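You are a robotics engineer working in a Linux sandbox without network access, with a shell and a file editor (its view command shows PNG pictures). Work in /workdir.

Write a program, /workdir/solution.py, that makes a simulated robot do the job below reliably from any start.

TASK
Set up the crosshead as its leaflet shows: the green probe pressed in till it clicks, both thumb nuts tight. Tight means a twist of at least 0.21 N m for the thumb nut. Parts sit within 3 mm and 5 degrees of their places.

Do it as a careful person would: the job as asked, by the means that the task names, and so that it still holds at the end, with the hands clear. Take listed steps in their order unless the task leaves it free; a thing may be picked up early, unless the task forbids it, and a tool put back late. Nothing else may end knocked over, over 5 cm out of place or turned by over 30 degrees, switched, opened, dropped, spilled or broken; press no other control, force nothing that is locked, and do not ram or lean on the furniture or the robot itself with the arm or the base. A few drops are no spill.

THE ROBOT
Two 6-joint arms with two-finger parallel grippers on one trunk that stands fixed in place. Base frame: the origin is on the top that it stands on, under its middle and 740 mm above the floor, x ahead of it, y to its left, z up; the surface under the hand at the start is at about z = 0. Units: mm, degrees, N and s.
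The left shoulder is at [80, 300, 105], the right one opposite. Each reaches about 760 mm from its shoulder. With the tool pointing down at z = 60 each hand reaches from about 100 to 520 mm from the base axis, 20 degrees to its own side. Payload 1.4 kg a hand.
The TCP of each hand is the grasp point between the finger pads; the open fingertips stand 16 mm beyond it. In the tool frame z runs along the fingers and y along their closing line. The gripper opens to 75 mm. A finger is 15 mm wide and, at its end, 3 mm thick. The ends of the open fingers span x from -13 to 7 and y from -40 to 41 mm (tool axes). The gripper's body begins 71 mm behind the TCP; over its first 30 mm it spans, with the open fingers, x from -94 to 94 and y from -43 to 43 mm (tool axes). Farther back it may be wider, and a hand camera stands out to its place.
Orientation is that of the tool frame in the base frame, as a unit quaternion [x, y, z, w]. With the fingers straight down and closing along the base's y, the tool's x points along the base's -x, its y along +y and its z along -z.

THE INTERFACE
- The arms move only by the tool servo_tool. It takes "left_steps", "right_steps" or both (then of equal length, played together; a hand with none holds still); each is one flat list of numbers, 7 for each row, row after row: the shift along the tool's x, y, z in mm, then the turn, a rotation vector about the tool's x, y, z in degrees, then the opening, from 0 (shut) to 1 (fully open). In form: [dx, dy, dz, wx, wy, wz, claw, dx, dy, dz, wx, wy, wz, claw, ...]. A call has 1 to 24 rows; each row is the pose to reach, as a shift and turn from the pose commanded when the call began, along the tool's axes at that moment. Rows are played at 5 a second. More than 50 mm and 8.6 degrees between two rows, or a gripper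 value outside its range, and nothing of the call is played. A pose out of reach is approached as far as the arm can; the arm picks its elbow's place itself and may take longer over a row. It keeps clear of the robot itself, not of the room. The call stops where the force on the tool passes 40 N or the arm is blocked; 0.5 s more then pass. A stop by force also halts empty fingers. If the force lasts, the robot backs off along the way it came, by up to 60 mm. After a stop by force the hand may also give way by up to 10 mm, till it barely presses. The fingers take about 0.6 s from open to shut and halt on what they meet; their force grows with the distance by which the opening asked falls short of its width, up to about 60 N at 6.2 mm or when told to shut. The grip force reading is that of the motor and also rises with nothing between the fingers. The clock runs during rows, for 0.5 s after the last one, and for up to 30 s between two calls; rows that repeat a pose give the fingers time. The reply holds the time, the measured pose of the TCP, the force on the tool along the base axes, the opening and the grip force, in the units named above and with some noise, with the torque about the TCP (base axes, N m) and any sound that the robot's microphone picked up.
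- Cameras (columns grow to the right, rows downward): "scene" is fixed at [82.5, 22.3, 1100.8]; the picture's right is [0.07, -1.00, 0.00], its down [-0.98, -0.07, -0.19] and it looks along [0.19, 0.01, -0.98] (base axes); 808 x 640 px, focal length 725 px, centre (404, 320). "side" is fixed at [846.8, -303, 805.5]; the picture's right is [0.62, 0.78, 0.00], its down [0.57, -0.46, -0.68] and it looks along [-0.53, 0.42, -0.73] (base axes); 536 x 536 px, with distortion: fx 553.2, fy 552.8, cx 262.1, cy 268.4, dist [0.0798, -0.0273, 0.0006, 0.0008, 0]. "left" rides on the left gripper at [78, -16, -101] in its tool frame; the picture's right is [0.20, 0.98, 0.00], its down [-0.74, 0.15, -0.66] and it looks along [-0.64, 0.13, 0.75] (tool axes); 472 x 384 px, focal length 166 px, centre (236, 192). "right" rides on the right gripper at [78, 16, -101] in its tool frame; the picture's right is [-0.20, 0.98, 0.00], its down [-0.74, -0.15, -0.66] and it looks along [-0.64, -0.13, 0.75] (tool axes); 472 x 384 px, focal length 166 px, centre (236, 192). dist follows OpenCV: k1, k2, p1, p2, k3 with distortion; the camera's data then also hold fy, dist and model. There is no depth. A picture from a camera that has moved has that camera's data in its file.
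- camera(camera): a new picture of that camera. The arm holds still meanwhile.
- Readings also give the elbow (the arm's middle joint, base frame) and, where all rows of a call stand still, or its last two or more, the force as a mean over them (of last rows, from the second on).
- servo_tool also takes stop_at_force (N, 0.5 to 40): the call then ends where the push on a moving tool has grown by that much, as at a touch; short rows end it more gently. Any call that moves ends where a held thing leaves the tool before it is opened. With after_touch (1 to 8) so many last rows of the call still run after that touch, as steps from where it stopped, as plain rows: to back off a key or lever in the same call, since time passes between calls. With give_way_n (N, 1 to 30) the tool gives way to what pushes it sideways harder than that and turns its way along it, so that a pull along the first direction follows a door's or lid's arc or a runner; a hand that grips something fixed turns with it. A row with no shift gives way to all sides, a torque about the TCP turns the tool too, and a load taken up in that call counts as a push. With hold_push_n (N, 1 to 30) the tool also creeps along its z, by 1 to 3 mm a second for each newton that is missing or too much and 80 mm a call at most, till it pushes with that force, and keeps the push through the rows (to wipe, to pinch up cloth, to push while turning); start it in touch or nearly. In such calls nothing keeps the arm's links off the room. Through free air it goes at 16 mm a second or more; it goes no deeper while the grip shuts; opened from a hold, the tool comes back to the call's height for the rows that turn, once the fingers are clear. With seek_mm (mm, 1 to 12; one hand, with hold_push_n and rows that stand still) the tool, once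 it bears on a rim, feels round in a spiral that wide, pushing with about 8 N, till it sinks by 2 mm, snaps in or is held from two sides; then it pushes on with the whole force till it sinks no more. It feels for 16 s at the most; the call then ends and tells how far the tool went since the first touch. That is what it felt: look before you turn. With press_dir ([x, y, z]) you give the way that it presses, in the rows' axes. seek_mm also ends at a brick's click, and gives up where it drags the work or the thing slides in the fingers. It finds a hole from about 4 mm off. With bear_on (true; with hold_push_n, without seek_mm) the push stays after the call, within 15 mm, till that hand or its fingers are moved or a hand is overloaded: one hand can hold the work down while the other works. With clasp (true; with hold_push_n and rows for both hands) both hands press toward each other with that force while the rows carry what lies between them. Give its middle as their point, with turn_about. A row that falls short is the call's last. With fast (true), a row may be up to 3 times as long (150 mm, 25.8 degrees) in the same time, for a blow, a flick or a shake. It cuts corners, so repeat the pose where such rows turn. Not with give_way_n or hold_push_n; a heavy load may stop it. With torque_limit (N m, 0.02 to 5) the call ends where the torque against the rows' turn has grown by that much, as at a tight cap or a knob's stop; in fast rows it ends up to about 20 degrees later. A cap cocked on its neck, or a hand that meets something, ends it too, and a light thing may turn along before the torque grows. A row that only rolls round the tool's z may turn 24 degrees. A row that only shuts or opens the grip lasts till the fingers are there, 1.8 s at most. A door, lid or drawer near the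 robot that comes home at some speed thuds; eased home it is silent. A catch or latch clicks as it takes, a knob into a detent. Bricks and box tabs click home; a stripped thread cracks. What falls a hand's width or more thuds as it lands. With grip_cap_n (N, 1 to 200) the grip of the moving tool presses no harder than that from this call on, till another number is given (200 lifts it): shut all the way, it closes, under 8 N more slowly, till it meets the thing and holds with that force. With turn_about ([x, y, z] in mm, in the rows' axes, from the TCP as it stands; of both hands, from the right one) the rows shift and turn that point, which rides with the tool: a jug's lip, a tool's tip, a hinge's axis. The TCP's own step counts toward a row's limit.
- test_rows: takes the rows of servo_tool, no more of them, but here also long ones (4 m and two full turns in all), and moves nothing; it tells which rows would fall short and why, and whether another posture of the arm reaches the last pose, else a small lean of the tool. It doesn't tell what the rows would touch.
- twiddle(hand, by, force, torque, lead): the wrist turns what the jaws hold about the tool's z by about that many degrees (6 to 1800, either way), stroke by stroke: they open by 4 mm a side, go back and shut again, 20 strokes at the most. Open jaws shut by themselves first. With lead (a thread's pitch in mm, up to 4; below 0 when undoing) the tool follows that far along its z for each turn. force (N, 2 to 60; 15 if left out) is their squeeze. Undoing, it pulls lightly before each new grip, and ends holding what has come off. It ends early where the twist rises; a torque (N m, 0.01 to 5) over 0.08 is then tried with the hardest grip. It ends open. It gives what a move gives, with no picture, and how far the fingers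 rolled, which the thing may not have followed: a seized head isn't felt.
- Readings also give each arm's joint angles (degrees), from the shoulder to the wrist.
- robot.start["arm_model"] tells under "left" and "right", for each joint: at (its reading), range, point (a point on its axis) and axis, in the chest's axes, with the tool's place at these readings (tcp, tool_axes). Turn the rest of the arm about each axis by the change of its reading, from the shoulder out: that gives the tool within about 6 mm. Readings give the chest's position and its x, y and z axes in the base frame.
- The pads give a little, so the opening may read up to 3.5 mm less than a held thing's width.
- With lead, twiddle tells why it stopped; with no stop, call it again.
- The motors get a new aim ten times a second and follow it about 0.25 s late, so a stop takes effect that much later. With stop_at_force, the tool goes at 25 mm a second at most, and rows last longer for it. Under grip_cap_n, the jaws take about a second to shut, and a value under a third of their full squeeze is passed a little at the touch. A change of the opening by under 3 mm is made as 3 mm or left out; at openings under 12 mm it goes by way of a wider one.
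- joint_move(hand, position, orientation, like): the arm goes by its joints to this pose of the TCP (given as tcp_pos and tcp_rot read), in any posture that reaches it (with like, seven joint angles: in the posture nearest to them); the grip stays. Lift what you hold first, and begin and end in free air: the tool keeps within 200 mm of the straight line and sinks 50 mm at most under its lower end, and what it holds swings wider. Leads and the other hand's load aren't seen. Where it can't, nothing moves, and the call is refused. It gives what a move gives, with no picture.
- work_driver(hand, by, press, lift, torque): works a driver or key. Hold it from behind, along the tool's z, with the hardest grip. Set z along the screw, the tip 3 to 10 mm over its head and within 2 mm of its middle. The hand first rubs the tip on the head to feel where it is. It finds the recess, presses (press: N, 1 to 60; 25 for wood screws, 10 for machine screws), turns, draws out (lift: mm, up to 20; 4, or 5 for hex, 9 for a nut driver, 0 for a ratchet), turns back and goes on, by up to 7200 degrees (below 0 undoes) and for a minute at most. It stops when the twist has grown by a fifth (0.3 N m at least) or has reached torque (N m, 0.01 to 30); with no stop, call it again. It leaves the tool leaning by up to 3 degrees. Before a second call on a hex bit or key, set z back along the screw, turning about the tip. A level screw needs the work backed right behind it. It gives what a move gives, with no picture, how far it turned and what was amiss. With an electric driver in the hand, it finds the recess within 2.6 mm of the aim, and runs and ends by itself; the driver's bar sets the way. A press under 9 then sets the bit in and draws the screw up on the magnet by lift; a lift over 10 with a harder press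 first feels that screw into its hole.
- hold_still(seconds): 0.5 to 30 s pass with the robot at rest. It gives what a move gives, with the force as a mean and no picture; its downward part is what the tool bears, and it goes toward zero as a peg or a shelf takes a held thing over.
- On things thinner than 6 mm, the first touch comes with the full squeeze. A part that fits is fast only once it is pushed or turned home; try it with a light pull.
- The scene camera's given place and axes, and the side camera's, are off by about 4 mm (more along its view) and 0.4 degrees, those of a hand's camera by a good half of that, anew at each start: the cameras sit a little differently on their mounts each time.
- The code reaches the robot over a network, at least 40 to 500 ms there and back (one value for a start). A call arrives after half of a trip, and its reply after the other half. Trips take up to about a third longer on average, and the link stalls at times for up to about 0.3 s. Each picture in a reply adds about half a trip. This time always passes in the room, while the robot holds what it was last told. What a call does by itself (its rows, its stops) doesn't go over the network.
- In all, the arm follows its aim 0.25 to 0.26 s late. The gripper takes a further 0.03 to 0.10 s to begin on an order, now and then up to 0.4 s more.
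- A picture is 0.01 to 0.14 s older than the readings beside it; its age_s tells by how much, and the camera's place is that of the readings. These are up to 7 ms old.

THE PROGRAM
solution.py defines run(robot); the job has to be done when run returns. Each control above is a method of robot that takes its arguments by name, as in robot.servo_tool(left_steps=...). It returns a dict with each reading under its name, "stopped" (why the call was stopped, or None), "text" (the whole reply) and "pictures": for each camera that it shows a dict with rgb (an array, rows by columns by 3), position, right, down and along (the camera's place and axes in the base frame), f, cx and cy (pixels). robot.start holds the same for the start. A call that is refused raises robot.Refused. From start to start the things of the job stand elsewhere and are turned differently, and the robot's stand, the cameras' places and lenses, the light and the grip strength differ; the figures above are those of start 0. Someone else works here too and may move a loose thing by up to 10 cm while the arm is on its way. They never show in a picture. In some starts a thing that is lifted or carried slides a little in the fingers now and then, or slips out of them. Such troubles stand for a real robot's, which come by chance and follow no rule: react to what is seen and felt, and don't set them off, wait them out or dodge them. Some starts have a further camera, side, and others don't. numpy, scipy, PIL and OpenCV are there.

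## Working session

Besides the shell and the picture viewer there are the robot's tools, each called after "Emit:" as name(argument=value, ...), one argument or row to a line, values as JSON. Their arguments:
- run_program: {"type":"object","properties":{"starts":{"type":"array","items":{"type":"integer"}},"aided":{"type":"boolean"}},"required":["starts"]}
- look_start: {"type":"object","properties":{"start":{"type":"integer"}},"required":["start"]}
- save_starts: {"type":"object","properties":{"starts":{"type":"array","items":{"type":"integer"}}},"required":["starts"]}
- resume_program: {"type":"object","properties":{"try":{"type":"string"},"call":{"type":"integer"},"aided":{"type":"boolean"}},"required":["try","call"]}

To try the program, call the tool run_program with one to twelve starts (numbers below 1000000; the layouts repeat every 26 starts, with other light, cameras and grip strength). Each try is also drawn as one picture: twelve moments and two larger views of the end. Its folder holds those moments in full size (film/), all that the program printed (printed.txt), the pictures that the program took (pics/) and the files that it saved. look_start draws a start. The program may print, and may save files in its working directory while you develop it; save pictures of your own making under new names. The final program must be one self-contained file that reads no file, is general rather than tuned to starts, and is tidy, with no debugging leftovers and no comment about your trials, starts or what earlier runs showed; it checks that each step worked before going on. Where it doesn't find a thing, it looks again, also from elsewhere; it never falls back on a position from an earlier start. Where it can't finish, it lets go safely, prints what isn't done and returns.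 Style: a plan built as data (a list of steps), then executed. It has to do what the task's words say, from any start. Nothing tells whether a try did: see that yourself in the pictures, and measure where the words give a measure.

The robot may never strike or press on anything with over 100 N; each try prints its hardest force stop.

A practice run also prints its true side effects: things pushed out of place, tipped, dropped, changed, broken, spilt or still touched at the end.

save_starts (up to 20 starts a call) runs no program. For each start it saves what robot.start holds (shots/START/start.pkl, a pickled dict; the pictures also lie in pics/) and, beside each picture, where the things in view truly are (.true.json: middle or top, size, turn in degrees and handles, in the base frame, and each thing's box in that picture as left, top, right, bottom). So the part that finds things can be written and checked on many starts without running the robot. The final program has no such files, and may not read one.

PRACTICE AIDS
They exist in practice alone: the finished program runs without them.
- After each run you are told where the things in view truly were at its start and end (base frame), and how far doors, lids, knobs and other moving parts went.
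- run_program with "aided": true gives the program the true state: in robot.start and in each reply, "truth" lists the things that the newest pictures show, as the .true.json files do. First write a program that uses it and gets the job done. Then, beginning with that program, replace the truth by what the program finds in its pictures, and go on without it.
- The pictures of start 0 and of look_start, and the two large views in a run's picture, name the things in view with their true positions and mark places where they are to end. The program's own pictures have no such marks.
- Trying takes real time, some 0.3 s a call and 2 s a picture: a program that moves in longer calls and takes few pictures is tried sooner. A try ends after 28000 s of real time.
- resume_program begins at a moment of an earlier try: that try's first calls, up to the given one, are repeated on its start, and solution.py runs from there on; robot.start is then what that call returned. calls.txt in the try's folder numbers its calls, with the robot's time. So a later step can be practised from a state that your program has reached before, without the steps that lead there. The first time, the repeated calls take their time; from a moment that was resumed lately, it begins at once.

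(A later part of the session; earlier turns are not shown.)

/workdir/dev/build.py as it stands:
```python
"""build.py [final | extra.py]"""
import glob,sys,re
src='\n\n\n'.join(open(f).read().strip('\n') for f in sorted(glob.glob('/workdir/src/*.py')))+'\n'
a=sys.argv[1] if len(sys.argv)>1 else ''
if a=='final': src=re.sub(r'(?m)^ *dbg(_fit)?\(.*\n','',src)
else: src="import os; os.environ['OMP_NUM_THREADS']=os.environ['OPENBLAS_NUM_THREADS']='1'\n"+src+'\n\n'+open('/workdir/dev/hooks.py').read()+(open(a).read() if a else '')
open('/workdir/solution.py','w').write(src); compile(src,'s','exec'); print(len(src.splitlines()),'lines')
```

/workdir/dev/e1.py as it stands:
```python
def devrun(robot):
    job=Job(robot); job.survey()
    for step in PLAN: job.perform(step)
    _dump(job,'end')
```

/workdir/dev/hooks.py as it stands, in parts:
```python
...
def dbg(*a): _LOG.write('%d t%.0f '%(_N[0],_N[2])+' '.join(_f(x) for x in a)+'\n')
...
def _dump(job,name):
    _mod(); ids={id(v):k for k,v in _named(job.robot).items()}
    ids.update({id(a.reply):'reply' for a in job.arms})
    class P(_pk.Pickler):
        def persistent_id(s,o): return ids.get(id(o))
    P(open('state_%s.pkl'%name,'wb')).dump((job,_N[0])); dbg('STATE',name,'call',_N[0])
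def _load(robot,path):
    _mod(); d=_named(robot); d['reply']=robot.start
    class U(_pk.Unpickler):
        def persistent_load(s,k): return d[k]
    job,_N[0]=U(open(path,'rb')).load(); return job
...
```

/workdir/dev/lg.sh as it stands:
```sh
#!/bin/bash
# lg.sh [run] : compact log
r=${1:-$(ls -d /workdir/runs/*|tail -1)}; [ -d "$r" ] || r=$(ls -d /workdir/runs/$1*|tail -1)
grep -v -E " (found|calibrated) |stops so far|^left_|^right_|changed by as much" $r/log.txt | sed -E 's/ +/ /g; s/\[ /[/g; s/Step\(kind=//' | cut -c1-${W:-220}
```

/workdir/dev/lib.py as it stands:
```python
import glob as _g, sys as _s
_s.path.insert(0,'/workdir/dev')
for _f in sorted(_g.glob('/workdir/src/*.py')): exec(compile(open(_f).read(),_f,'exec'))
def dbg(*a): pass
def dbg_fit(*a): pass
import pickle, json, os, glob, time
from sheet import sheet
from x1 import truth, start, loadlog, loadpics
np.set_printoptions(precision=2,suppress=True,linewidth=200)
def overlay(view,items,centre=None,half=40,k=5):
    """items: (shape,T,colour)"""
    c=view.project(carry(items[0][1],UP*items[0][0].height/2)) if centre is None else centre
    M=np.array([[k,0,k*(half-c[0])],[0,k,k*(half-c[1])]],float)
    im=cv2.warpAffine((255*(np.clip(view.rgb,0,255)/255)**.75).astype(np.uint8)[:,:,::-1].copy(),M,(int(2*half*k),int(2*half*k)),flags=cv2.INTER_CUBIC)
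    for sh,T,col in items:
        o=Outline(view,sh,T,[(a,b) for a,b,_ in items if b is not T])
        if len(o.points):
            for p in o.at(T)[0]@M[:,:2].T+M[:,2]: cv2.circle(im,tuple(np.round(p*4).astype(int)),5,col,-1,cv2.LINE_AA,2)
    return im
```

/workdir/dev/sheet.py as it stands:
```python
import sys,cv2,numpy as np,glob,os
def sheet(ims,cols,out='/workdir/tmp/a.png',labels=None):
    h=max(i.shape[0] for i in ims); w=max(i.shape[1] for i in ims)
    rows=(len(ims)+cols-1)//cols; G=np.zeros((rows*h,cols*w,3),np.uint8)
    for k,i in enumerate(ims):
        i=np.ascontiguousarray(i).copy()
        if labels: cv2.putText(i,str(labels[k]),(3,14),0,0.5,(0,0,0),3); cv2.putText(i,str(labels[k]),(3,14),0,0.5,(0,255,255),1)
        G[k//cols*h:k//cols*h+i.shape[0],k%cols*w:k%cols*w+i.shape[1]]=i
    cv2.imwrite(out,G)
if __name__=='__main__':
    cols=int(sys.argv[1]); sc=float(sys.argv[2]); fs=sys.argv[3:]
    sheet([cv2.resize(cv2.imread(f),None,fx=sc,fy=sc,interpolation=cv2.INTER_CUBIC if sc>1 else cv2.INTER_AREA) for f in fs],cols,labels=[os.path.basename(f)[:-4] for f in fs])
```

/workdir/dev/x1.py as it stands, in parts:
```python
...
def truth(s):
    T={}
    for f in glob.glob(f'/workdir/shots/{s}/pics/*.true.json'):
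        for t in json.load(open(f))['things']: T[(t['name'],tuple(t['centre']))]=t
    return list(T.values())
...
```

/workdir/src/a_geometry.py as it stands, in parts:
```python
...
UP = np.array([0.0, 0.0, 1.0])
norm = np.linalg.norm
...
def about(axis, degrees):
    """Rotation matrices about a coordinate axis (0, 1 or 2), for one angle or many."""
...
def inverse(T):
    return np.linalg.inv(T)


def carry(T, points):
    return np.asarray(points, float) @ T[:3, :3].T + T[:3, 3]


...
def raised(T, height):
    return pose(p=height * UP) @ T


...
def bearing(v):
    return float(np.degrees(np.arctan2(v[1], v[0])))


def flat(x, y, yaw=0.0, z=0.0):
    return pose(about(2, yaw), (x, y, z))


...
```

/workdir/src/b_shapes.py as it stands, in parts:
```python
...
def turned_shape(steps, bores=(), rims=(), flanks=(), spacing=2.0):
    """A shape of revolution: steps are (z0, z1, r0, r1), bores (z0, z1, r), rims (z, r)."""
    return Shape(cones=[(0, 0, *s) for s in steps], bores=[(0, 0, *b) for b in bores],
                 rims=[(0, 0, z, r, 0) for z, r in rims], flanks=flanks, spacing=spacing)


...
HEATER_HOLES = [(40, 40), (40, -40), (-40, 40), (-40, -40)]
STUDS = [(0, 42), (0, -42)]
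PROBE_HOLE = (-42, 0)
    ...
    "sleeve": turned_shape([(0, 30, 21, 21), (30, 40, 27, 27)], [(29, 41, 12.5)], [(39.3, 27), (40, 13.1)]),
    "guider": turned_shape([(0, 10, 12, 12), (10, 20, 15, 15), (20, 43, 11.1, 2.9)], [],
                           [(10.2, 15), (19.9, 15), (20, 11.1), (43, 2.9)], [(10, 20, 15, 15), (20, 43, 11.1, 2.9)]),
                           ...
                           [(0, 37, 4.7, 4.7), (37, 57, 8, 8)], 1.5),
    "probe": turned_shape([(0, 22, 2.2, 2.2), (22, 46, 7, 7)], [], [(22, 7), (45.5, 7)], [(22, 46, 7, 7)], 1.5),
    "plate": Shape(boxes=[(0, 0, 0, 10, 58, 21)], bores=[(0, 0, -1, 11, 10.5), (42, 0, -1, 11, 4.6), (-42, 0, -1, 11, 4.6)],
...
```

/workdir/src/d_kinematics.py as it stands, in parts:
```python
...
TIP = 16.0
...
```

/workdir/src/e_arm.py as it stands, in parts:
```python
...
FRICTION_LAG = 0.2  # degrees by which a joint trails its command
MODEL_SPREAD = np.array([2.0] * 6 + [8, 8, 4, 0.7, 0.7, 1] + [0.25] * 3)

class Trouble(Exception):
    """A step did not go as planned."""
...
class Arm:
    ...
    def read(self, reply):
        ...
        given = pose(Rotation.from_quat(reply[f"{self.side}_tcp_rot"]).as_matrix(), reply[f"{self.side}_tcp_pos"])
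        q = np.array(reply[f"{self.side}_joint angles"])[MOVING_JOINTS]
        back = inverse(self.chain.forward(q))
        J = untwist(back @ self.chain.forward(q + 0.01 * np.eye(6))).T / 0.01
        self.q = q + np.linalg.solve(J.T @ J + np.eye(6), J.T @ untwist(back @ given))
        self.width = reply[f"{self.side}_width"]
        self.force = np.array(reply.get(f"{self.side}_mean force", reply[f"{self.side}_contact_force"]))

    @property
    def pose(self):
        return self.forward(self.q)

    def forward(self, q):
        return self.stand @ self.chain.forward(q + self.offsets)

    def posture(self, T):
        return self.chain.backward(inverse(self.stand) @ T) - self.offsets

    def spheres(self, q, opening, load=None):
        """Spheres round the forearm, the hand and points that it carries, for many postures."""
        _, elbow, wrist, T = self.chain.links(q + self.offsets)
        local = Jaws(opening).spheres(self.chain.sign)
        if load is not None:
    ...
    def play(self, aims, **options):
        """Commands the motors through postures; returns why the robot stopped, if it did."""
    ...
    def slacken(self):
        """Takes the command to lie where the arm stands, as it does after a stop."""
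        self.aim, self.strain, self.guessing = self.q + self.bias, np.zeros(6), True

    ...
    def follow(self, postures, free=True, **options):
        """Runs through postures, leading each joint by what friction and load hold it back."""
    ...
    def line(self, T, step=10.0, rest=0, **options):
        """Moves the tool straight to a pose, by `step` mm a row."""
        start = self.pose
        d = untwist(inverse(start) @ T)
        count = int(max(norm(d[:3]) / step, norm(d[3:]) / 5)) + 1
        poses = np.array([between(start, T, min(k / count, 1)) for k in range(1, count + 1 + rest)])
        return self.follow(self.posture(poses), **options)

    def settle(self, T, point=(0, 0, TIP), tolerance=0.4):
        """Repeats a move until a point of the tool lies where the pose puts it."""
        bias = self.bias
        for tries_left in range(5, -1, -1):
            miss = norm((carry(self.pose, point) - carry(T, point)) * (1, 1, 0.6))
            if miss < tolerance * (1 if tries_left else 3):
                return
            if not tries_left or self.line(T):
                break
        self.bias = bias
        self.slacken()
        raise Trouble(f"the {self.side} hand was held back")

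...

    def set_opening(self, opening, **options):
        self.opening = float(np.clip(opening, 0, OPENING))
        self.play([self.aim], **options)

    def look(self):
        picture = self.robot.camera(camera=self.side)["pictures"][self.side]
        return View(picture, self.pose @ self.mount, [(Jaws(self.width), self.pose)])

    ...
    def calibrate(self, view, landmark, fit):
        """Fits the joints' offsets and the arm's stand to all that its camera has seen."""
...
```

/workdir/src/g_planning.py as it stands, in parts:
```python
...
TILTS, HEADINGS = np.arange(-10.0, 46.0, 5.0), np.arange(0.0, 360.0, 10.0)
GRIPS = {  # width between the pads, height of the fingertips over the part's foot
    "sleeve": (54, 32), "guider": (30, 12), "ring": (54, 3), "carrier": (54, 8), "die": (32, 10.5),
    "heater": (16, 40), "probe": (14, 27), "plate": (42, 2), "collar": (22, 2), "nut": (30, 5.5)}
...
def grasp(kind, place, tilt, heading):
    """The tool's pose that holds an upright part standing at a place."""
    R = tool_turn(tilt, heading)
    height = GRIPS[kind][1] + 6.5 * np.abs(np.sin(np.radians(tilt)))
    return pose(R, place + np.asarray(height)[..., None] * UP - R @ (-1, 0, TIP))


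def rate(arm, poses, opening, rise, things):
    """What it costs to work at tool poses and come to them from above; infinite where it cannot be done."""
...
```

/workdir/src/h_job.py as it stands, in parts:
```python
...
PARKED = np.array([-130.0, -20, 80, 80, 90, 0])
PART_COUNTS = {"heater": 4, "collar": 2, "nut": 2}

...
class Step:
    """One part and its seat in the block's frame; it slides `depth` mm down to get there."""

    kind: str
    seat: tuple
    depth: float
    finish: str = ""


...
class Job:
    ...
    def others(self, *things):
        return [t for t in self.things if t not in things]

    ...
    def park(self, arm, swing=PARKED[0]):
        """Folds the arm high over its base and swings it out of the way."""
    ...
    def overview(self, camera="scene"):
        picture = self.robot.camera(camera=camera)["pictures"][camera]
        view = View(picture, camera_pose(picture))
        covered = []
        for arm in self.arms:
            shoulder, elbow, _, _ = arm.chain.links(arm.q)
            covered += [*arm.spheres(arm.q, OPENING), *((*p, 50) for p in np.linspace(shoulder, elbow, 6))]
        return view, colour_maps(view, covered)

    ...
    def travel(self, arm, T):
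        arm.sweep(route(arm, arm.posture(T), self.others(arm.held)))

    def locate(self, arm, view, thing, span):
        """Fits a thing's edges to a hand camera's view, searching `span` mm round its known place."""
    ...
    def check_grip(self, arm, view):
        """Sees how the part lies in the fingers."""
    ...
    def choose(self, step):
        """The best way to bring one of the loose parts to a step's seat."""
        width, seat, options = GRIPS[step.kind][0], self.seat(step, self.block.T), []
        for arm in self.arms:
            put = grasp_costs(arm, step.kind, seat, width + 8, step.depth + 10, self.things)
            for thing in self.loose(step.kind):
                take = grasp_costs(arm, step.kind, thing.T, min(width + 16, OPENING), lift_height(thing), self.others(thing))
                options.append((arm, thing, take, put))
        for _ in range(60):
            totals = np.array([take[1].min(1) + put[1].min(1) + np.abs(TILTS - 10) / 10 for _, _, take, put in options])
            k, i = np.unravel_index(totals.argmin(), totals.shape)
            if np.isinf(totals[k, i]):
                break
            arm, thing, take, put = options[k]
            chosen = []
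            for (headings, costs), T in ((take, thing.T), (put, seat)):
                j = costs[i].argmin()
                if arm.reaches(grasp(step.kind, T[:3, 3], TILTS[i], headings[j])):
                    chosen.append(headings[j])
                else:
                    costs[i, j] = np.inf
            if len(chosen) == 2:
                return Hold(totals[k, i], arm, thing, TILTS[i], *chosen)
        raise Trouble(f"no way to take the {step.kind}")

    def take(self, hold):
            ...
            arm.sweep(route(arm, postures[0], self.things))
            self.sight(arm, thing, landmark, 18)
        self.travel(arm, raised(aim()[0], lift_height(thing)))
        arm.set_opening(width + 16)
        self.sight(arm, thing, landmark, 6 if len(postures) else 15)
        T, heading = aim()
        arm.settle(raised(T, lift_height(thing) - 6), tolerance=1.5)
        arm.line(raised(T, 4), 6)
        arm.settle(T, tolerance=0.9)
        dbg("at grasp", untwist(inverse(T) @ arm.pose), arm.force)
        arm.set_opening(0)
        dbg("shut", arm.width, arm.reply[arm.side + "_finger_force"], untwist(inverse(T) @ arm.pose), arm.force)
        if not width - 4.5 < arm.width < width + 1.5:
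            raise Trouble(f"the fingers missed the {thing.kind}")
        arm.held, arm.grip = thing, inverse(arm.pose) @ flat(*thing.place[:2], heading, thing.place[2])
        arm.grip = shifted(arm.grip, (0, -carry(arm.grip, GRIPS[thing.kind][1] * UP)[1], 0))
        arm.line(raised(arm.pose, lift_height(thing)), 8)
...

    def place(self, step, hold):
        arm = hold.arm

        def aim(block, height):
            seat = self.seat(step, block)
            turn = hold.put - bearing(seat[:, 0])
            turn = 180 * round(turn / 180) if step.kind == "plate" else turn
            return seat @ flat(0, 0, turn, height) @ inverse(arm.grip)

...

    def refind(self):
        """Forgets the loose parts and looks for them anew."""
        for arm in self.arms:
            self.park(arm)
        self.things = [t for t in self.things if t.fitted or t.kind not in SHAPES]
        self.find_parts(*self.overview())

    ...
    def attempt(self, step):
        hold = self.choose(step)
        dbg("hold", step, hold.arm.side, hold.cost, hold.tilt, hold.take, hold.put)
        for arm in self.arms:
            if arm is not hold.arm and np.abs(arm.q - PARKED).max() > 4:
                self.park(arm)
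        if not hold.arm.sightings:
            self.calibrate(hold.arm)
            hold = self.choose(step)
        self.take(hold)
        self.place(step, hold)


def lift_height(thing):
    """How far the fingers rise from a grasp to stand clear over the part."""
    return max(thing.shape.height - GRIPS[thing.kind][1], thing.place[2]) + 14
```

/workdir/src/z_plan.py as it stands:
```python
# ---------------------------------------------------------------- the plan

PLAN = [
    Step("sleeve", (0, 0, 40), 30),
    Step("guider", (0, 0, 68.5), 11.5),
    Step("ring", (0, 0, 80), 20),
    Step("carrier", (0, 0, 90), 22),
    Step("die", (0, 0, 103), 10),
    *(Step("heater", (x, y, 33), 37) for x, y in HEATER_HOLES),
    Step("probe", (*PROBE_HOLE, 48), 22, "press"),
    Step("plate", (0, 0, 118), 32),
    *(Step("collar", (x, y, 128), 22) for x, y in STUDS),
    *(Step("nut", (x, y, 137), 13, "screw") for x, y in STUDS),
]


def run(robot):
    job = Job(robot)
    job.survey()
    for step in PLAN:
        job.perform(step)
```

View /workdir/tmp/a.png

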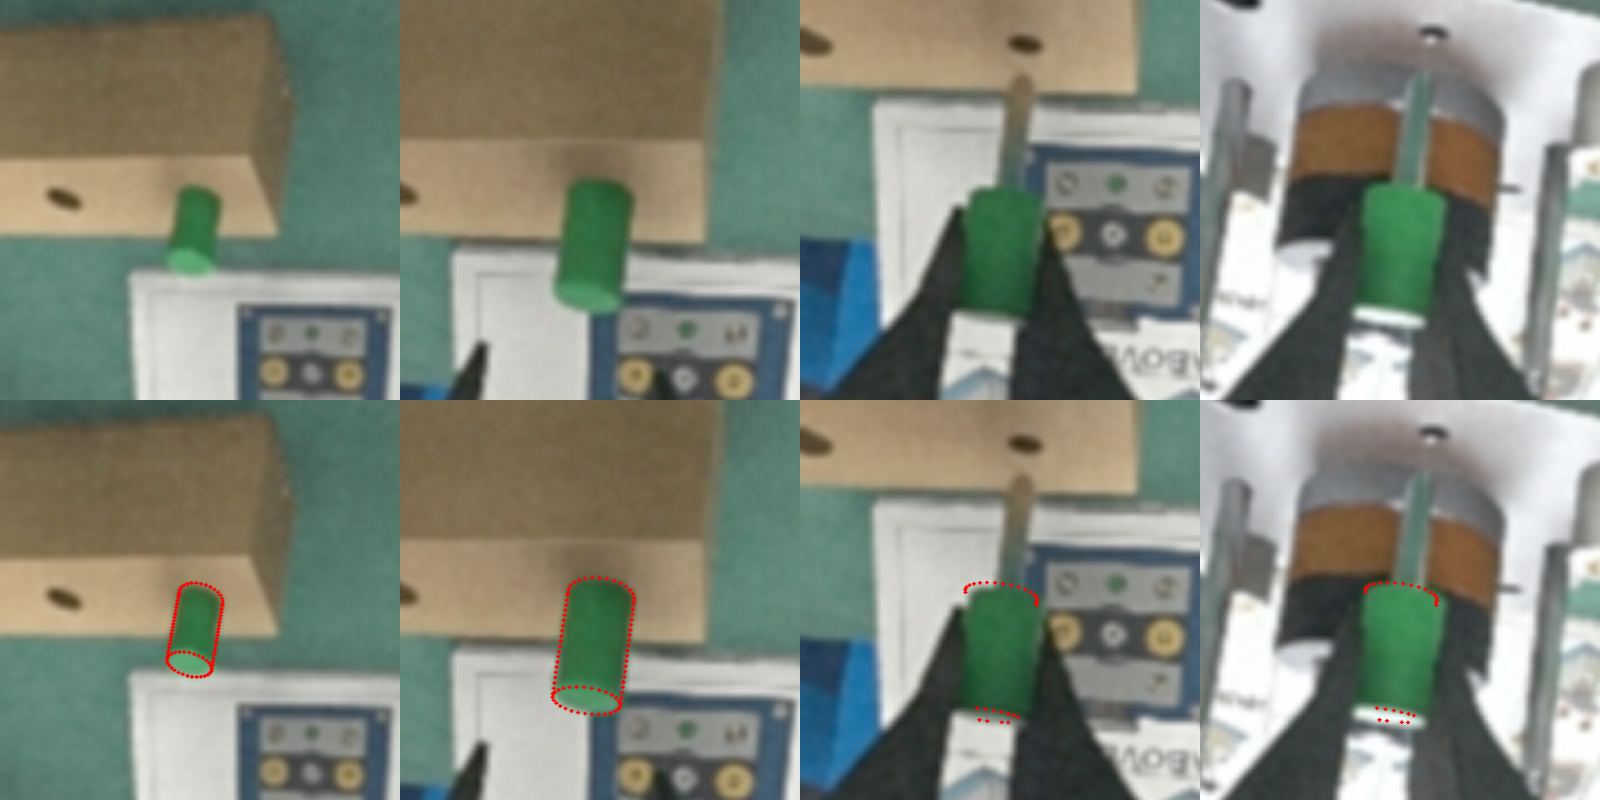

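```bash
cd /workdir/dev; python zoom.py 017 46,49,62,65 25 heater 4; python - <<'E'
from lib import *
print([(t['name'],t['size']) for t in truth(0)])
E
```

```text
[('flow sleeve', [54.0, 54.0, 40.0]), ('brass guider', [30.0, 30.0, 43.0]), ('melt ring', [54.0, 54.0, 16.0]), ('die carrier', [54.0, 54.0, 22.0]), ('nosed die', [32.0, 32.0, 26.0]), ('clamp plate', [116.0, 42.0, 10.0]), ('thrust collar', [22.0, 22.0, 9.0]), ('thrust collar', [22.0, 22.0, 9.0]), ('cartridge heater', [16.0, 16.0, 58.0]), ('cartridge heater', [16.0, 16.0, 58.0]), ('cartridge heater', [16.0, 16.0, 58.0]), ('cartridge heater', [16.0, 16.0, 58.0]), ('thumb nut', [30.0, 30.0, 14.0]), ('thumb nut', [30.0, 30.0, 14.0]), ('heat probe', [14.0, 14.0, 46.0]), ('die polish tin', [59.0, 59.0, 35.0])]
```

View /workdir/tmp/a.png

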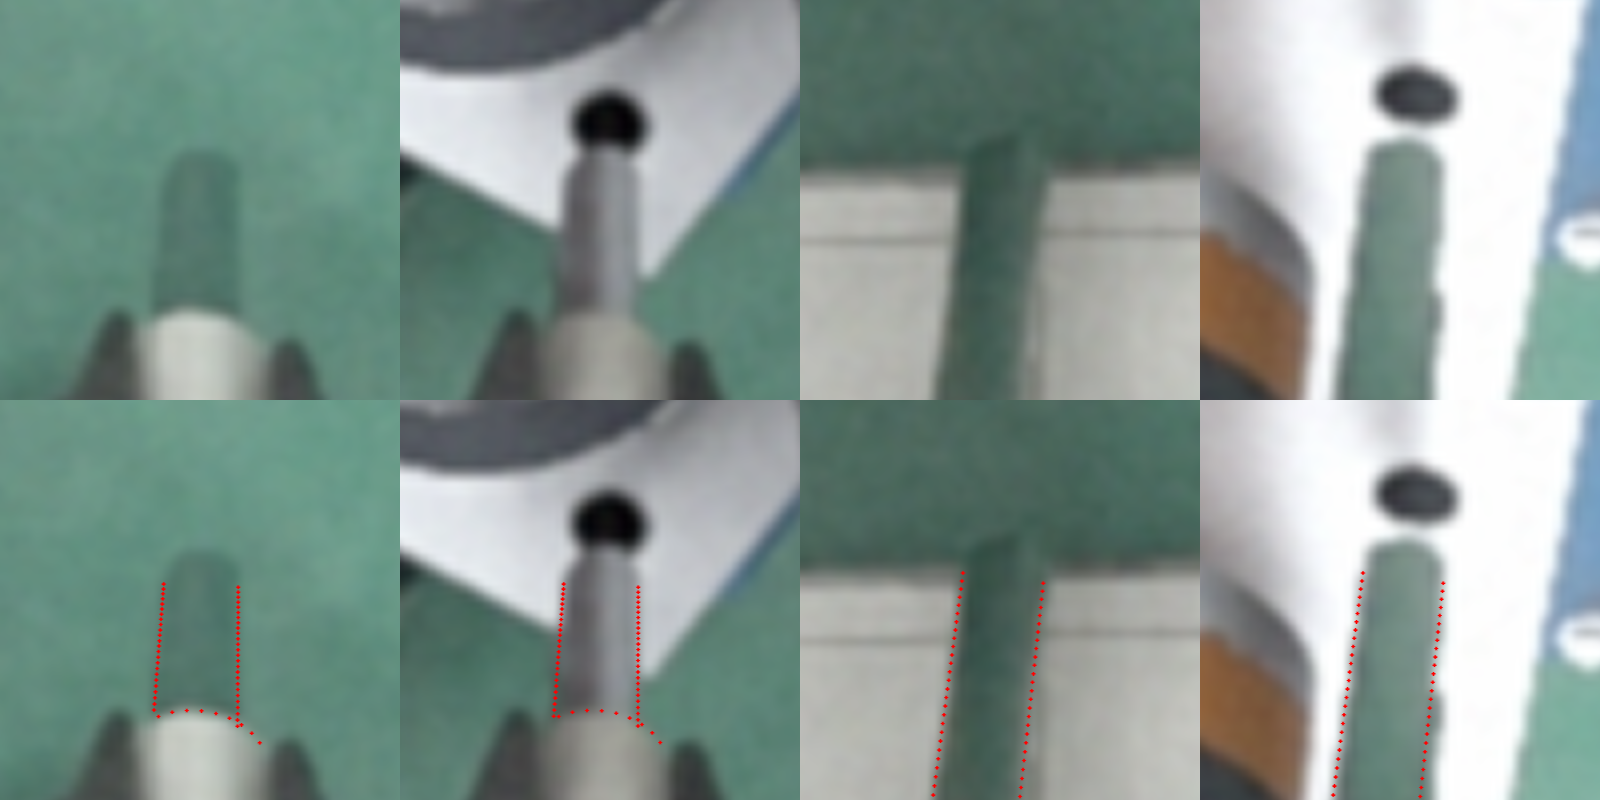

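```bash
cd /workdir; cat > dev/e2.py <<'E'
def peg_tests(job,step,grid,sweeps):
    hold=job.choose(step); job.take(hold); arm=hold.arm
    def aim(block,x,y,h,lean=0):
        seat=job.seat(step,block); turn=hold.put-bearing(seat[:,0])
        return seat@flat(0,0,turn,step.depth)@pose(about(1,lean),(x,y,h))@inverse(arm.grip)
    job.travel(arm,aim(job.block.T,0,0,12)); view=arm.look()
    fit=job.locate(arm,view,job.block,6); arm.calibrate(view,job.block,fit); block=job.locate(arm,view,job.block,3).T; job.check_grip(arm,view)
    F=aim(block,0,0,0)@arm.grip
    foot=lambda: carry(inverse(F),carry(arm.pose,arm.grip[:3,3]))
    for x,y in grid:
        arm.line(aim(block,x,y,4),free=False); arm.settle(aim(block,x,y,2),arm.grip[:3,3],0.6); a=foot()
        arm.line(aim(block,x,y,-4),2,free=False); dbg('peck',x,y,a,foot())
    for lean,y in sweeps:
        arm.line(aim(block,0,0,4),free=False); arm.line(aim(block,-3,y,5,lean)); arm.settle(aim(block,-3,y,2.5,lean),arm.grip[:3,3],0.6); a=foot()
        arm.line(aim(block,-3,y,-3,lean),2,free=False); b=foot()
        arm.line(aim(block,6,y,-3,lean),1,free=False); c=foot()
        arm.line(aim(block,3,y,-6,0),1,free=False); dbg('sweep',lean,y,a,b,c,foot())
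    arm.line(aim(block,0,0,6),free=False); job.check_grip(arm,arm.look())
def devrun(robot):
    job=_load(robot,'/workdir/runs/017_start0/state_5.pkl')
    peg_tests(job,PLAN[5],[(x,y) for x in (-2,-1,0,1,2) for y in (-1.6,-.8,0,.8,1.6)],[(l,y) for l in (0,12) for y in (-1.6,-.8,0,.8,1.6)])
E
python dev/build.py dev/e2.py
```

```text
1397 lines
```

Emit:
resume_program(
  try="017_start0",
  call=136,
)

```text
start 0: the program ran to its end; ended at 274 s after 94 calls; force stops 0; side effects: xh heater1 is still touched; picture: runs/019_start0/film.png
truly, at the start (base frame, mm): flow sleeve middle [339.0, 306.0, 20.0], turned -126.0 degrees; brass guider middle [468.0, 252.0, 22.0], turned -176.0 degrees; melt ring middle [242.0, 438.0, 8.0], turned 2.0 degrees; die carrier middle [524.0, 328.0, 11.0], turned 9.0 degrees; nosed die middle [230.0, 236.0, 13.0], turned -85.0 degrees; clamp plate middle [245.0, -90.0, 5.0], turned -106.0 degrees; thrust collar middle [448.0, 147.0, 5.0], turned 154.0 degrees; thrust collar middle [282.0, -207.0, 5.0], turned 37.0 degrees; cartridge heater middle [552.0, 87.0, 29.0], turned -161.0 degrees; cartridge heater middle [210.0, 9.0, 29.0], turned -168.0 degrees; cartridge heater middle [421.0, 26.0, 29.0], turned 98.0 degrees; cartridge heater middle [430.0, -316.0, 29.0], turned 170.0 degrees; thumb nut middle [325.0, -144.0, 7.0], turned 171.0 degrees; thumb nut middle [146.0, 137.0, 7.0], turned -137.0 degrees; heat probe middle [470.0, -5.0, 45.0], turned -90.0 degrees; die polish tin middle [680.0, -405.0, 18.0], turned -42.0 degrees
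truly, at the end (base frame, mm): flow sleeve middle [325.0, 125.0, 60.0], turned 128.0 degrees; brass guider middle [325.0, 125.0, 90.0], turned 104.0 degrees; melt ring middle [324.0, 125.0, 88.0], turned -109.0 degrees; die carrier middle [324.0, 125.0, 101.0], turned -51.0 degrees; nosed die middle [324.0, 125.0, 117.0], turned -165.0 degrees; clamp plate middle [245.0, -90.0, 5.0], turned -106.0 degrees; thrust collar middle [448.0, 147.0, 5.0], turned 154.0 degrees; thrust collar middle [282.0, -207.0, 5.0], turned 37.0 degrees; cartridge heater middle [552.0, 87.0, 29.0], turned -161.0 degrees; cartridge heater middle [368.0, 164.0, 102.0], turned -87.0 degrees; cartridge heater middle [421.0, 26.0, 29.0], turned 98.0 degrees; cartridge heater middle [430.0, -316.0, 29.0], turned 170.0 degrees; thumb nut middle [325.0, -144.0, 7.0], turned 171.0 degrees; thumb nut middle [146.0, 137.0, 7.0], turned -137.0 degrees; heat probe middle [470.0, -5.0, 45.0], turned -90.0 degrees; crosshead leaflet middle [679.0, 125.0, 133.0], turned -90.0 degrees
^^^^^^^^^^^^^^
  File "solution.py", line 1387, in peg_tests
    arm.line(aim(block,x,y,4),free=False); arm.settle(aim(block,x,y,2),arm.grip[:3,3],0.6); a=foot()
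                                           ~~~~~~~~~~^^^^^^^^^^^^^^^^^^^^^^^^^^^^^^^^^^^^^
  File "solution.py", line 692, in settle
    raise Trouble(f"the {self.side} hand was held back")
<run_path>.Trouble: the left hand was held back
```

```bash
cd /workdir; dev/lg.sh | grep -v -E "anchor|swept"
```

```text
139 t190 #1 locate heater agree 0.86 n 135 [-2.61 -0.54 1.96 -0.21 0.44 -0.06]
139 t190 sighted heater [207.72 5.71 1.95] [207.91 5.2 0. ] 0.86
142 t193 #2 locate heater agree 0.87 n 152 [0.67 -0.04 1.52 -0.57 0.07 -0.01]
142 t193 sighted heater [208.56 5.17 1.45] [209.25 4.87 0. ] 0.87
146 t197 at grasp [0.42 0.37 0.16 -0.01 0.11 -0.08] [0.6 -0.1 -0.2]
147 t199 shut 14.70 60.20 [0.69 0.13 1.52 0.01 0.04 -0.01] [0.31 -0.64 0.43]
149 t200 #3 grip heater agree 0.88 n 91 [-0.03 0.15 0.05 -0.07 -0.14 0. ]
151 t205 #4 locate block agree 0.82 n 154 [0.22 1.59 0.34 -0.28 -0.24 0.2 ]
151 t205 #5 locate block agree 0.84 n 154 [0.29 1.36 0.3 -0.09 -0.1 0.24]
151 t205 #6 grip heater agree 0.80 n 97 [0.02 0.07 0.05 0.09 -0.06 -0. ]
158 t211 peck -2 -1.60 [-1.83 -2.2 3.62] [-0.89 -2.18 0.03]
163 t216 peck -2 -0.80 [-1.99 -1.39 2.03] [-1.92 -0.31 -0.12]
169 t221 peck -2 0 [-2.1 0.5 1.73] [-0.44 -0.76 -2.96]
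172 t223 peck -2 0.80 [-2.41 1.08 1.46] [-2.72 -0.61 0.32]
176 t227 peck -2 1.60 [-1.86 1.6 1.74] [-1.28 1.41 0.04]
181 t231 peck -1 -1.60 [-0.84 -1.78 1.97] [-0.85 -1.12 -4.35]
183 t233 peck -1 -0.80 [-0.8 -0.53 2.25] [-0.6 -0.47 -5.05]
189 t239 peck -1 0 [-1.07 0.13 2.16] [0.32 0.02 -3.95]
196 t244 peck -1 0.80 [-1.58 0.65 1.75] [0.36 -0.23 -2.97]
199 t247 peck -1 1.60 [-1.16 1.99 1.47] [0.27 0.2 -3.95]
205 t252 peck 0 -1.60 [0.18 -1.47 1.36] [1.61 -2.03 0.04]
211 t257 peck 0 -0.80 [0.22 -0.68 2.25] [0.37 -0.42 -2.72]
214 t260 peck 0 0 [0.41 -0.22 2.27] [-0.19 -0.66 -3.45]
220 t266 peck 0 0.80 [-0. 0.61 2.07] [0.54 0.44 -2.94]
224 t269 peck 0 1.60 [-0.02 1.48 1.16] [1.08 0.54 -2.74]
230 t274 Traceback (most recent call last):
 File "solution.py", line 1371, in run
 try: globals().get('devrun',_run)(_Robot(robot))
 ~~~~~~~~~~~~~~~~~~~~~~~~~~~~^^^^^^^^^^^^^^^
 File "solution.py", line 1397, in devrun
 peg_tests(job,PLAN[5],[(x,y) for x in (-2,-1,0,1,2) for y in (-1.6,-.8,0,.8,1.6)],[(l,y) for l in (0,12) for y in (-1.6,-.8,0,.8,1.6)])
 ~~~~~~~~~^^^^^^^^^^^^^^^^^^^^^^^^^^^^^^^^^^^^^^^^^^^^^^^^^^^^^^^^^^^^^^^^^^^^^^^^^^^^^^^^^^^^^^^^^^^^^^^^^^^^^^^^^^^^^^^^^^^^^^^^^^^^^^
 File "solution.py", line 1387, in peg_tests
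 arm.line(aim(block,x,y,4),free=False); arm.settle(aim(block,x,y,2),arm.grip[:3,3],0.6); a=foot()
 ~~~~~~~~~~^^^^^^^^^^^^^^^^^^^^^^^^^^^^^^^^^^^^^
 File "solution.py", line 692, in settle
 raise Trouble(f"the {self.side} hand was held back")
<run_path>.Trouble: the left hand was held back

230 t274 END real 232
```

```bash
cd /workdir; python - <<'E'
p='src/b_shapes.py'; s=open(p).read()
s=s.replace('''    "probe": turned_shape([(0, 22, 2.2, 2.2), (22, 46, 7, 7)], [], [(22, 7), (45.5, 7)], [(22, 46, 7, 7)], 1.5),''',
'''    "probe": turned_shape([(0, 22, 2.3, 2.3), (22, 46, 6.8, 6.8)], [], [(22.2, 6.7), (45.6, 6.7)],
                          [(2, 22, 2.3, 2.3), (22, 46, 6.8, 6.8)], 1.5),''')
s=s.replace("turned_shape([(0, 10, 12, 12), (10, 20, 15, 15)","turned_shape([(0, 10, 12, 12), (10, 20, 15, 15)")
open(p,'w').write(s)

p='src/e_arm.py'; s=open(p).read()
s=s.replace('''MODEL_SPREAD =''','''STIFFNESS = np.radians([80, 80, 80, 10, 10, 10])  # N m for each degree between a joint and its command
MODEL_SPREAD =''')
a=s.index('    def settle(self'); b=s.index('    def set_opening')
s=s[:a]+'''    def settle(self, T, point=(0, 0, TIP), tolerance=0.8):
        """Repeats a move until a point of the tool lies about where the pose puts it."""
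        bias = self.bias
        for tries_left in range(4, -1, -1):
            miss = norm((carry(self.pose, point) - carry(T, point)) * (1, 1, 0.6))
            if miss < (tolerance * (1.6 - 0.15 * tries_left) if tries_left else 3.5):
                return
            if not tries_left or self.line(T):
                break
        self.bias = bias
        self.slacken()
        raise Trouble(f"the {self.side} hand was held back")

    def levers(self, point):
        """How a point that rides with the tool moves (m) and turns (rad) with each joint (rad)."""
        now, moved = self.pose, self.forward(self.q + 0.01 * np.eye(6)) @ inverse(self.pose)
        turns = Rotation.from_matrix(moved[:, :3, :3]).as_rotvec()
        return np.c_[((moved @ np.r_[point, 1])[:, :3] - point) / 1000, turns] / np.radians(0.01)

    def bear(self, point, down=0.0, torque=0.0, rows=3):
        """Bears down on a point and twists clockwise about it, and lets go of all other strain."""
        aim = self.q + self.bias + self.levers(point) @ (0, 0, -down, 0, 0, -torque) / STIFFNESS
        self.strain = np.zeros(6)
        return self.play(np.linspace(self.aim, aim, max(rows, int(np.abs(aim - self.aim).max() / 2)) + 1)[1:])

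    def load(self, point):
        """The force (N) and torque (N m) that the tool puts on a point, by how far the joints are held back."""
        weights = 1 / (STIFFNESS * FRICTION_LAG)
        A = np.vstack([weights[:, None] * self.levers(point), np.diag([0.1, 0.1, 0.05, 3, 3, 0.5])])
        return np.linalg.lstsq(A, np.r_[(self.aim - self.q - self.bias) / FRICTION_LAG, np.zeros(6)], rcond=None)[0]

'''+s[b:]
open(p,'w').write(s)

p='src/h_job.py'; s=open(p).read()
a=s.index('    def place(self'); b=s.index('    def refind(self')
s=s[:a]+'''    def see_block(self, arm):
        """Where the block stands for this arm in this posture."""
        view = arm.look()
        fit = self.locate(arm, view, self.block, 6)
        if fit.agreement > 0.5:
            arm.calibrate(view, self.block, fit)
            fit = self.locate(arm, view, self.block, 3)
        return view, fit.T if fit.agreement > 0.5 else self.block.T

    def place(self, step, hold):
        arm, thing = hold.arm, hold.arm.held
        turn = hold.put - bearing(self.seat(step, self.block.T)[:, 0])
        turn = 180 * round(turn / 180) if step.kind == "plate" else turn

        def aim(block, x, y, height):
            return self.seat(step, block) @ flat(0, 0, turn) @ flat(x, y, 0, height) @ inverse(arm.grip)

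        def foot():
            return carry(inverse(self.seat(step, block) @ flat(0, 0, turn)), arm.foot)

        self.travel(arm, aim(self.block.T, 0, 0, step.rise))
        view, block = self.see_block(arm)
        self.check_grip(arm, view)
        for x, y in PECKS:
            arm.line(aim(block, x, y, step.entry + 6), free=foot()[2] > step.entry + 2)
            arm.settle(aim(block, x, y, step.entry + 2.5), arm.grip[:3, 3])
            dbg("above", x, y, foot())
            arm.line(aim(block, x, y, step.entry - 5), 2, free=False)
            dbg("peck", foot() - step.entry * UP, arm.load(arm.foot))
            if foot()[2] < step.entry - 2.3:
                break
        else:
            raise Trouble(f"the {step.kind} does not go in")
        arm.line(aim(block, *foot()[:2], step.rest - 3), 4, free=False)
        dbg("down", foot(), arm.load(arm.foot))
        for force in (5, 10) if step.finish != "press" else (5, 10, 15, 20, 25, 30):
            if foot()[2] > step.rest + 1 or step.finish == "press":
                arm.bear(arm.foot, force)
                dbg("borne", force, foot(), arm.load(arm.foot), arm.force)
        arm.bear(arm.foot, 1)
        dbg("seat", step.kind, foot())
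        thing.T, thing.fitted = self.seat(step, self.block.T) @ flat(0, 0, 0, step.rest), True
        arm.set_opening(GRIPS[step.kind][0] + 8)
        arm.held = None
        arm.line(raised(arm.pose, step.rise + 5), 8)
        view = arm.look()
        self.locate(arm, view, thing, 3)

    def strokes(self, step, things):
        """The arm, the tilt and the headings, clockwise, of the longest stroke that turns a nut."""
        place, found = self.seat(step, self.block.T)[:3, 3] - 8 * UP, []
        for arm in self.arms:
            radial = bearing(place - arm.chain.base)
            headings = radial + np.arange(110, -111, -5.0)
            costs = rate(arm, grasp("nut", place, TILTS[:, None], headings), 48, 4, things)
            for tilt, row in zip(TILTS, costs):
                for able, run in itertools.groupby(zip(row < 12, headings), key=lambda pair: pair[0]):
                    run = [heading for _, heading in run]
                    found += [(min(5 * len(run), 165) - 2 * abs(tilt), arm, tilt, run)] * int(able)
        _, arm, tilt, run = max(found, key=lambda f: f[0])
        spare = max(len(run) - 33, 0) // 2
        return arm, tilt, run[spare], run[-1 - spare]

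    def screw(self, step):
        nut = min((t for t in self.things if t.kind == "nut"), key=lambda t: norm(t.place - self.seat(step, self.block.T)[:3, 3]))
        arm, tilt, first, last = self.strokes(step, self.others(nut))
        dbg("strokes", arm.side, tilt, first, last)
        self.clear_way(arm)
        middle = (first + last) / 2
        arm.opening = 48
        self.travel(arm, raised(grasp("nut", nut.place, tilt, middle), 18))
        view, block = self.see_block(arm)
        place = self.seat(step, block)[:3, 3] - 8 * UP
        arm.line(grasp("nut", place, tilt, middle), 6)

        def arc(a, b, pace):
            return arm.posture(grasp("nut", place, tilt, np.linspace(a, b, int(abs(a - b) / pace) + 2)[1:]))

        at = middle
        for stroke in range(24):
            arm.follow(arc(at, first, 20), fast=True, free=False)
            arm.settle(grasp("nut", place, tilt, first), tolerance=1.5)
            arm.set_opening(0, grip_cap_n=12)
            dbg("grip", arm.width, arm.reply[arm.side + "_finger_force"], arm.load(place))
            arm.follow(arc(first, last, 8), free=False)
            load = arm.load(place)
            dbg("stroke", stroke, arm.width, load, arm.reply[arm.side + "_wrist_torque"], arm.aim - arm.q)
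            self.locate(arm, arm.look(), nut, 8)
            arm.set_opening(48)
            at = last
            if -load[5] > 0.13:
                break
        arm.follow(arc(at, middle, 20), fast=True, free=False)
        arm.settle(grasp("nut", place, tilt, middle), tolerance=1.5)
        arm.set_opening(0, grip_cap_n=200)
        for torque in (0.1, 0.2, 0.3, 0.35, 0.35, 0.35, 0.35):
            arm.bear(place, 0, torque)
            dbg("twist", torque, bearing(arm.pose[:, 1]), arm.load(place), arm.reply[arm.side + "_wrist_torque"])
        arm.bear(place)
        arm.set_opening(48)
        arm.line(raised(arm.pose, 30), 8)
        nut.T = self.seat(step, self.block.T)

    def clear_way(self, worker):
        for arm in self.arms:
            if arm is not worker and np.abs(arm.q - PARKED).max() > 4:
                self.park(arm)
        if not worker.sightings:
            self.calibrate(worker)

'''+s[b:]
a=s.index('        for arm in self.arms:\n            if arm is not hold.arm'); b=s.index('        self.take(hold)\n')
s=s[:a]+'''        if not hold.arm.sightings:
            self.clear_way(hold.arm)
            hold = self.choose(step)
        self.clear_way(hold.arm)
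'''+s[b:]
s=s.replace('''        self.place(step, hold)

''','''        self.place(step, hold)
        if step.finish == "screw":
            _dump(self, "screw%d" % PLAN.index(step))
            self.screw(step)

''')
s=s.replace('''    """One part and its seat in the block's frame; it slides `depth` mm down to get there."""

    kind: str
    seat: tuple
    depth: float
    finish: str = ""
''','''    """One part and its seat in the block's frame. The other heights count from the seat."""

    kind: str
    seat: tuple
    entry: float  # where the part meets its hole or stud
    rise: float   # where it hangs clear over everything
    finish: str = ""
    rest: float = 0.0  # where it comes to rest before the finish
''')
s=s.replace("width + 8, step.depth + 10, self.things)","width + 8, step.rise, self.things)")
s=s.replace('''PART_COUNTS =''','''PECKS = [(0, 0), (0, 0), (1.5, 0), (-1.5, 0), (0, 1.5), (0, -1.5), (3, 0), (-3, 0), (1.5, 1.5), (-1.5, -1.5), (1.5, -1.5), (-1.5, 1.5)]
PART_COUNTS =''')
s=s.replace("        arm.settle(T, tolerance=0.9)","        arm.settle(T, tolerance=1)")
open(p,'w').write(s)
p='src/e_arm.py'; s=open(p).read()
s=s.replace('''    def forward(self, q):
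        return self.stand''','''    @property
    def foot(self):
        """The middle of the held part's underside."""
        return carry(self.pose, self.grip[:3, 3])

    def forward(self, q):
        return self.stand''')
open(p,'w').write(s)
p='src/z_plan.py'; s=open(p).read()
a=s.index('PLAN = ['); b=s.index('def run')
s=s[:a]+'''PLAN = [
    Step("sleeve", (0, 0, 40), 30, 42),
    Step("guider", (0, 0, 68.5), 11.5, 24),
    Step("ring", (0, 0, 80), 8.5, 40),
    Step("carrier", (0, 0, 90), 6, 32),
    Step("die", (0, 0, 104), 8, 20),
    *(Step("heater", (x, y, 32.5), 37.5, 49) for x, y in HEATER_HOLES),
    Step("probe", (*PROBE_HOLE, 48), 22, 33, "press"),
    Step("plate", (0, 0, 121), 29, 40),
    *(Step("collar", (x, y, 131), 19, 30) for x, y in STUDS),
    *(Step("nut", (x, y, 140), 11, 22, "screw", 7) for x, y in STUDS),
]


'''+s[b:]
open(p,'w').write(s)
E
python dev/build.py dev/e1.py
```

```text
1468 lines
```

Emit:
run_program(
  starts=[0],
)

```text
start 0: the program ran to its end; ended at 354 s after 292 calls; force stops 0; side effects: xh heater3 is still touched; picture: runs/020_start0/film.png
truly, at the start (base frame, mm): flow sleeve middle [339.0, 306.0, 20.0], turned -126.0 degrees; brass guider middle [468.0, 252.0, 22.0], turned -176.0 degrees; melt ring middle [242.0, 438.0, 8.0], turned 2.0 degrees; die carrier middle [524.0, 328.0, 11.0], turned 9.0 degrees; nosed die middle [230.0, 236.0, 13.0], turned -85.0 degrees; clamp plate middle [245.0, -90.0, 5.0], turned -106.0 degrees; thrust collar middle [448.0, 147.0, 5.0], turned 154.0 degrees; thrust collar middle [282.0, -207.0, 5.0], turned 37.0 degrees; cartridge heater middle [552.0, 87.0, 29.0], turned -161.0 degrees; cartridge heater middle [210.0, 9.0, 29.0], turned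 -168.0 degrees; cartridge heater middle [421.0, 26.0, 29.0], turned 98.0 degrees; cartridge heater middle [430.0, -316.0, 29.0], turned 170.0 degrees; thumb nut middle [325.0, -144.0, 7.0], turned 171.0 degrees; thumb nut middle [146.0, 137.0, 7.0], turned -137.0 degrees; heat probe middle [470.0, -5.0, 45.0], turned -90.0 degrees; die polish tin middle [680.0, -405.0, 18.0], turned -42.0 degrees
truly, at the end (base frame, mm): flow sleeve middle [325.0, 125.0, 60.0], turned 155.0 degrees; brass guider middle [325.0, 125.0, 90.0], turned 96.0 degrees; melt ring middle [324.0, 125.0, 88.0], turned -108.0 degrees; die carrier middle [324.0, 125.0, 101.0], turned -51.0 degrees; nosed die middle [324.0, 125.0, 117.0], turned -165.0 degrees; clamp plate middle [245.0, -90.0, 5.0], turned -106.0 degrees; thrust collar middle [448.0, 147.0, 5.0], turned 154.0 degrees; thrust collar middle [282.0, -207.0, 5.0], turned 37.0 degrees; cartridge heater middle [285.0, 165.0, 61.0], turned -149.0 degrees; cartridge heater middle [365.0, 165.0, 61.0], turned -88.0 degrees; cartridge heater middle [365.0, 85.0, 61.0], turned 88.0 degrees; cartridge heater middle [279.0, 87.0, 99.0], turned 179.0 degrees; thumb nut middle [325.0, -144.0, 7.0], turned 171.0 degrees; thumb nut middle [146.0, 137.0, 7.0], turned -137.0 degrees; heat probe middle [470.0, -5.0, 45.0], turned -90.0 degrees; crosshead leaflet middle [679.0, 125.0, 133.0], turned -90.0 degrees
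                                      ~~~~~~~~^^^^^^^^^^
  File "solution.py", line 1360, in perform
    return self.attempt(step)
           ~~~~~~~~~~~~^^^^^^
  File "solution.py", line 1375, in attempt
    self.place(step, hold)
    ~~~~~~~~~~^^^^^^^^^^^^
  File "solution.py", line 1272, in place
    raise Trouble(f"the {step.kind} does not go in")
<run_path>.Trouble: the heater does not go in
```

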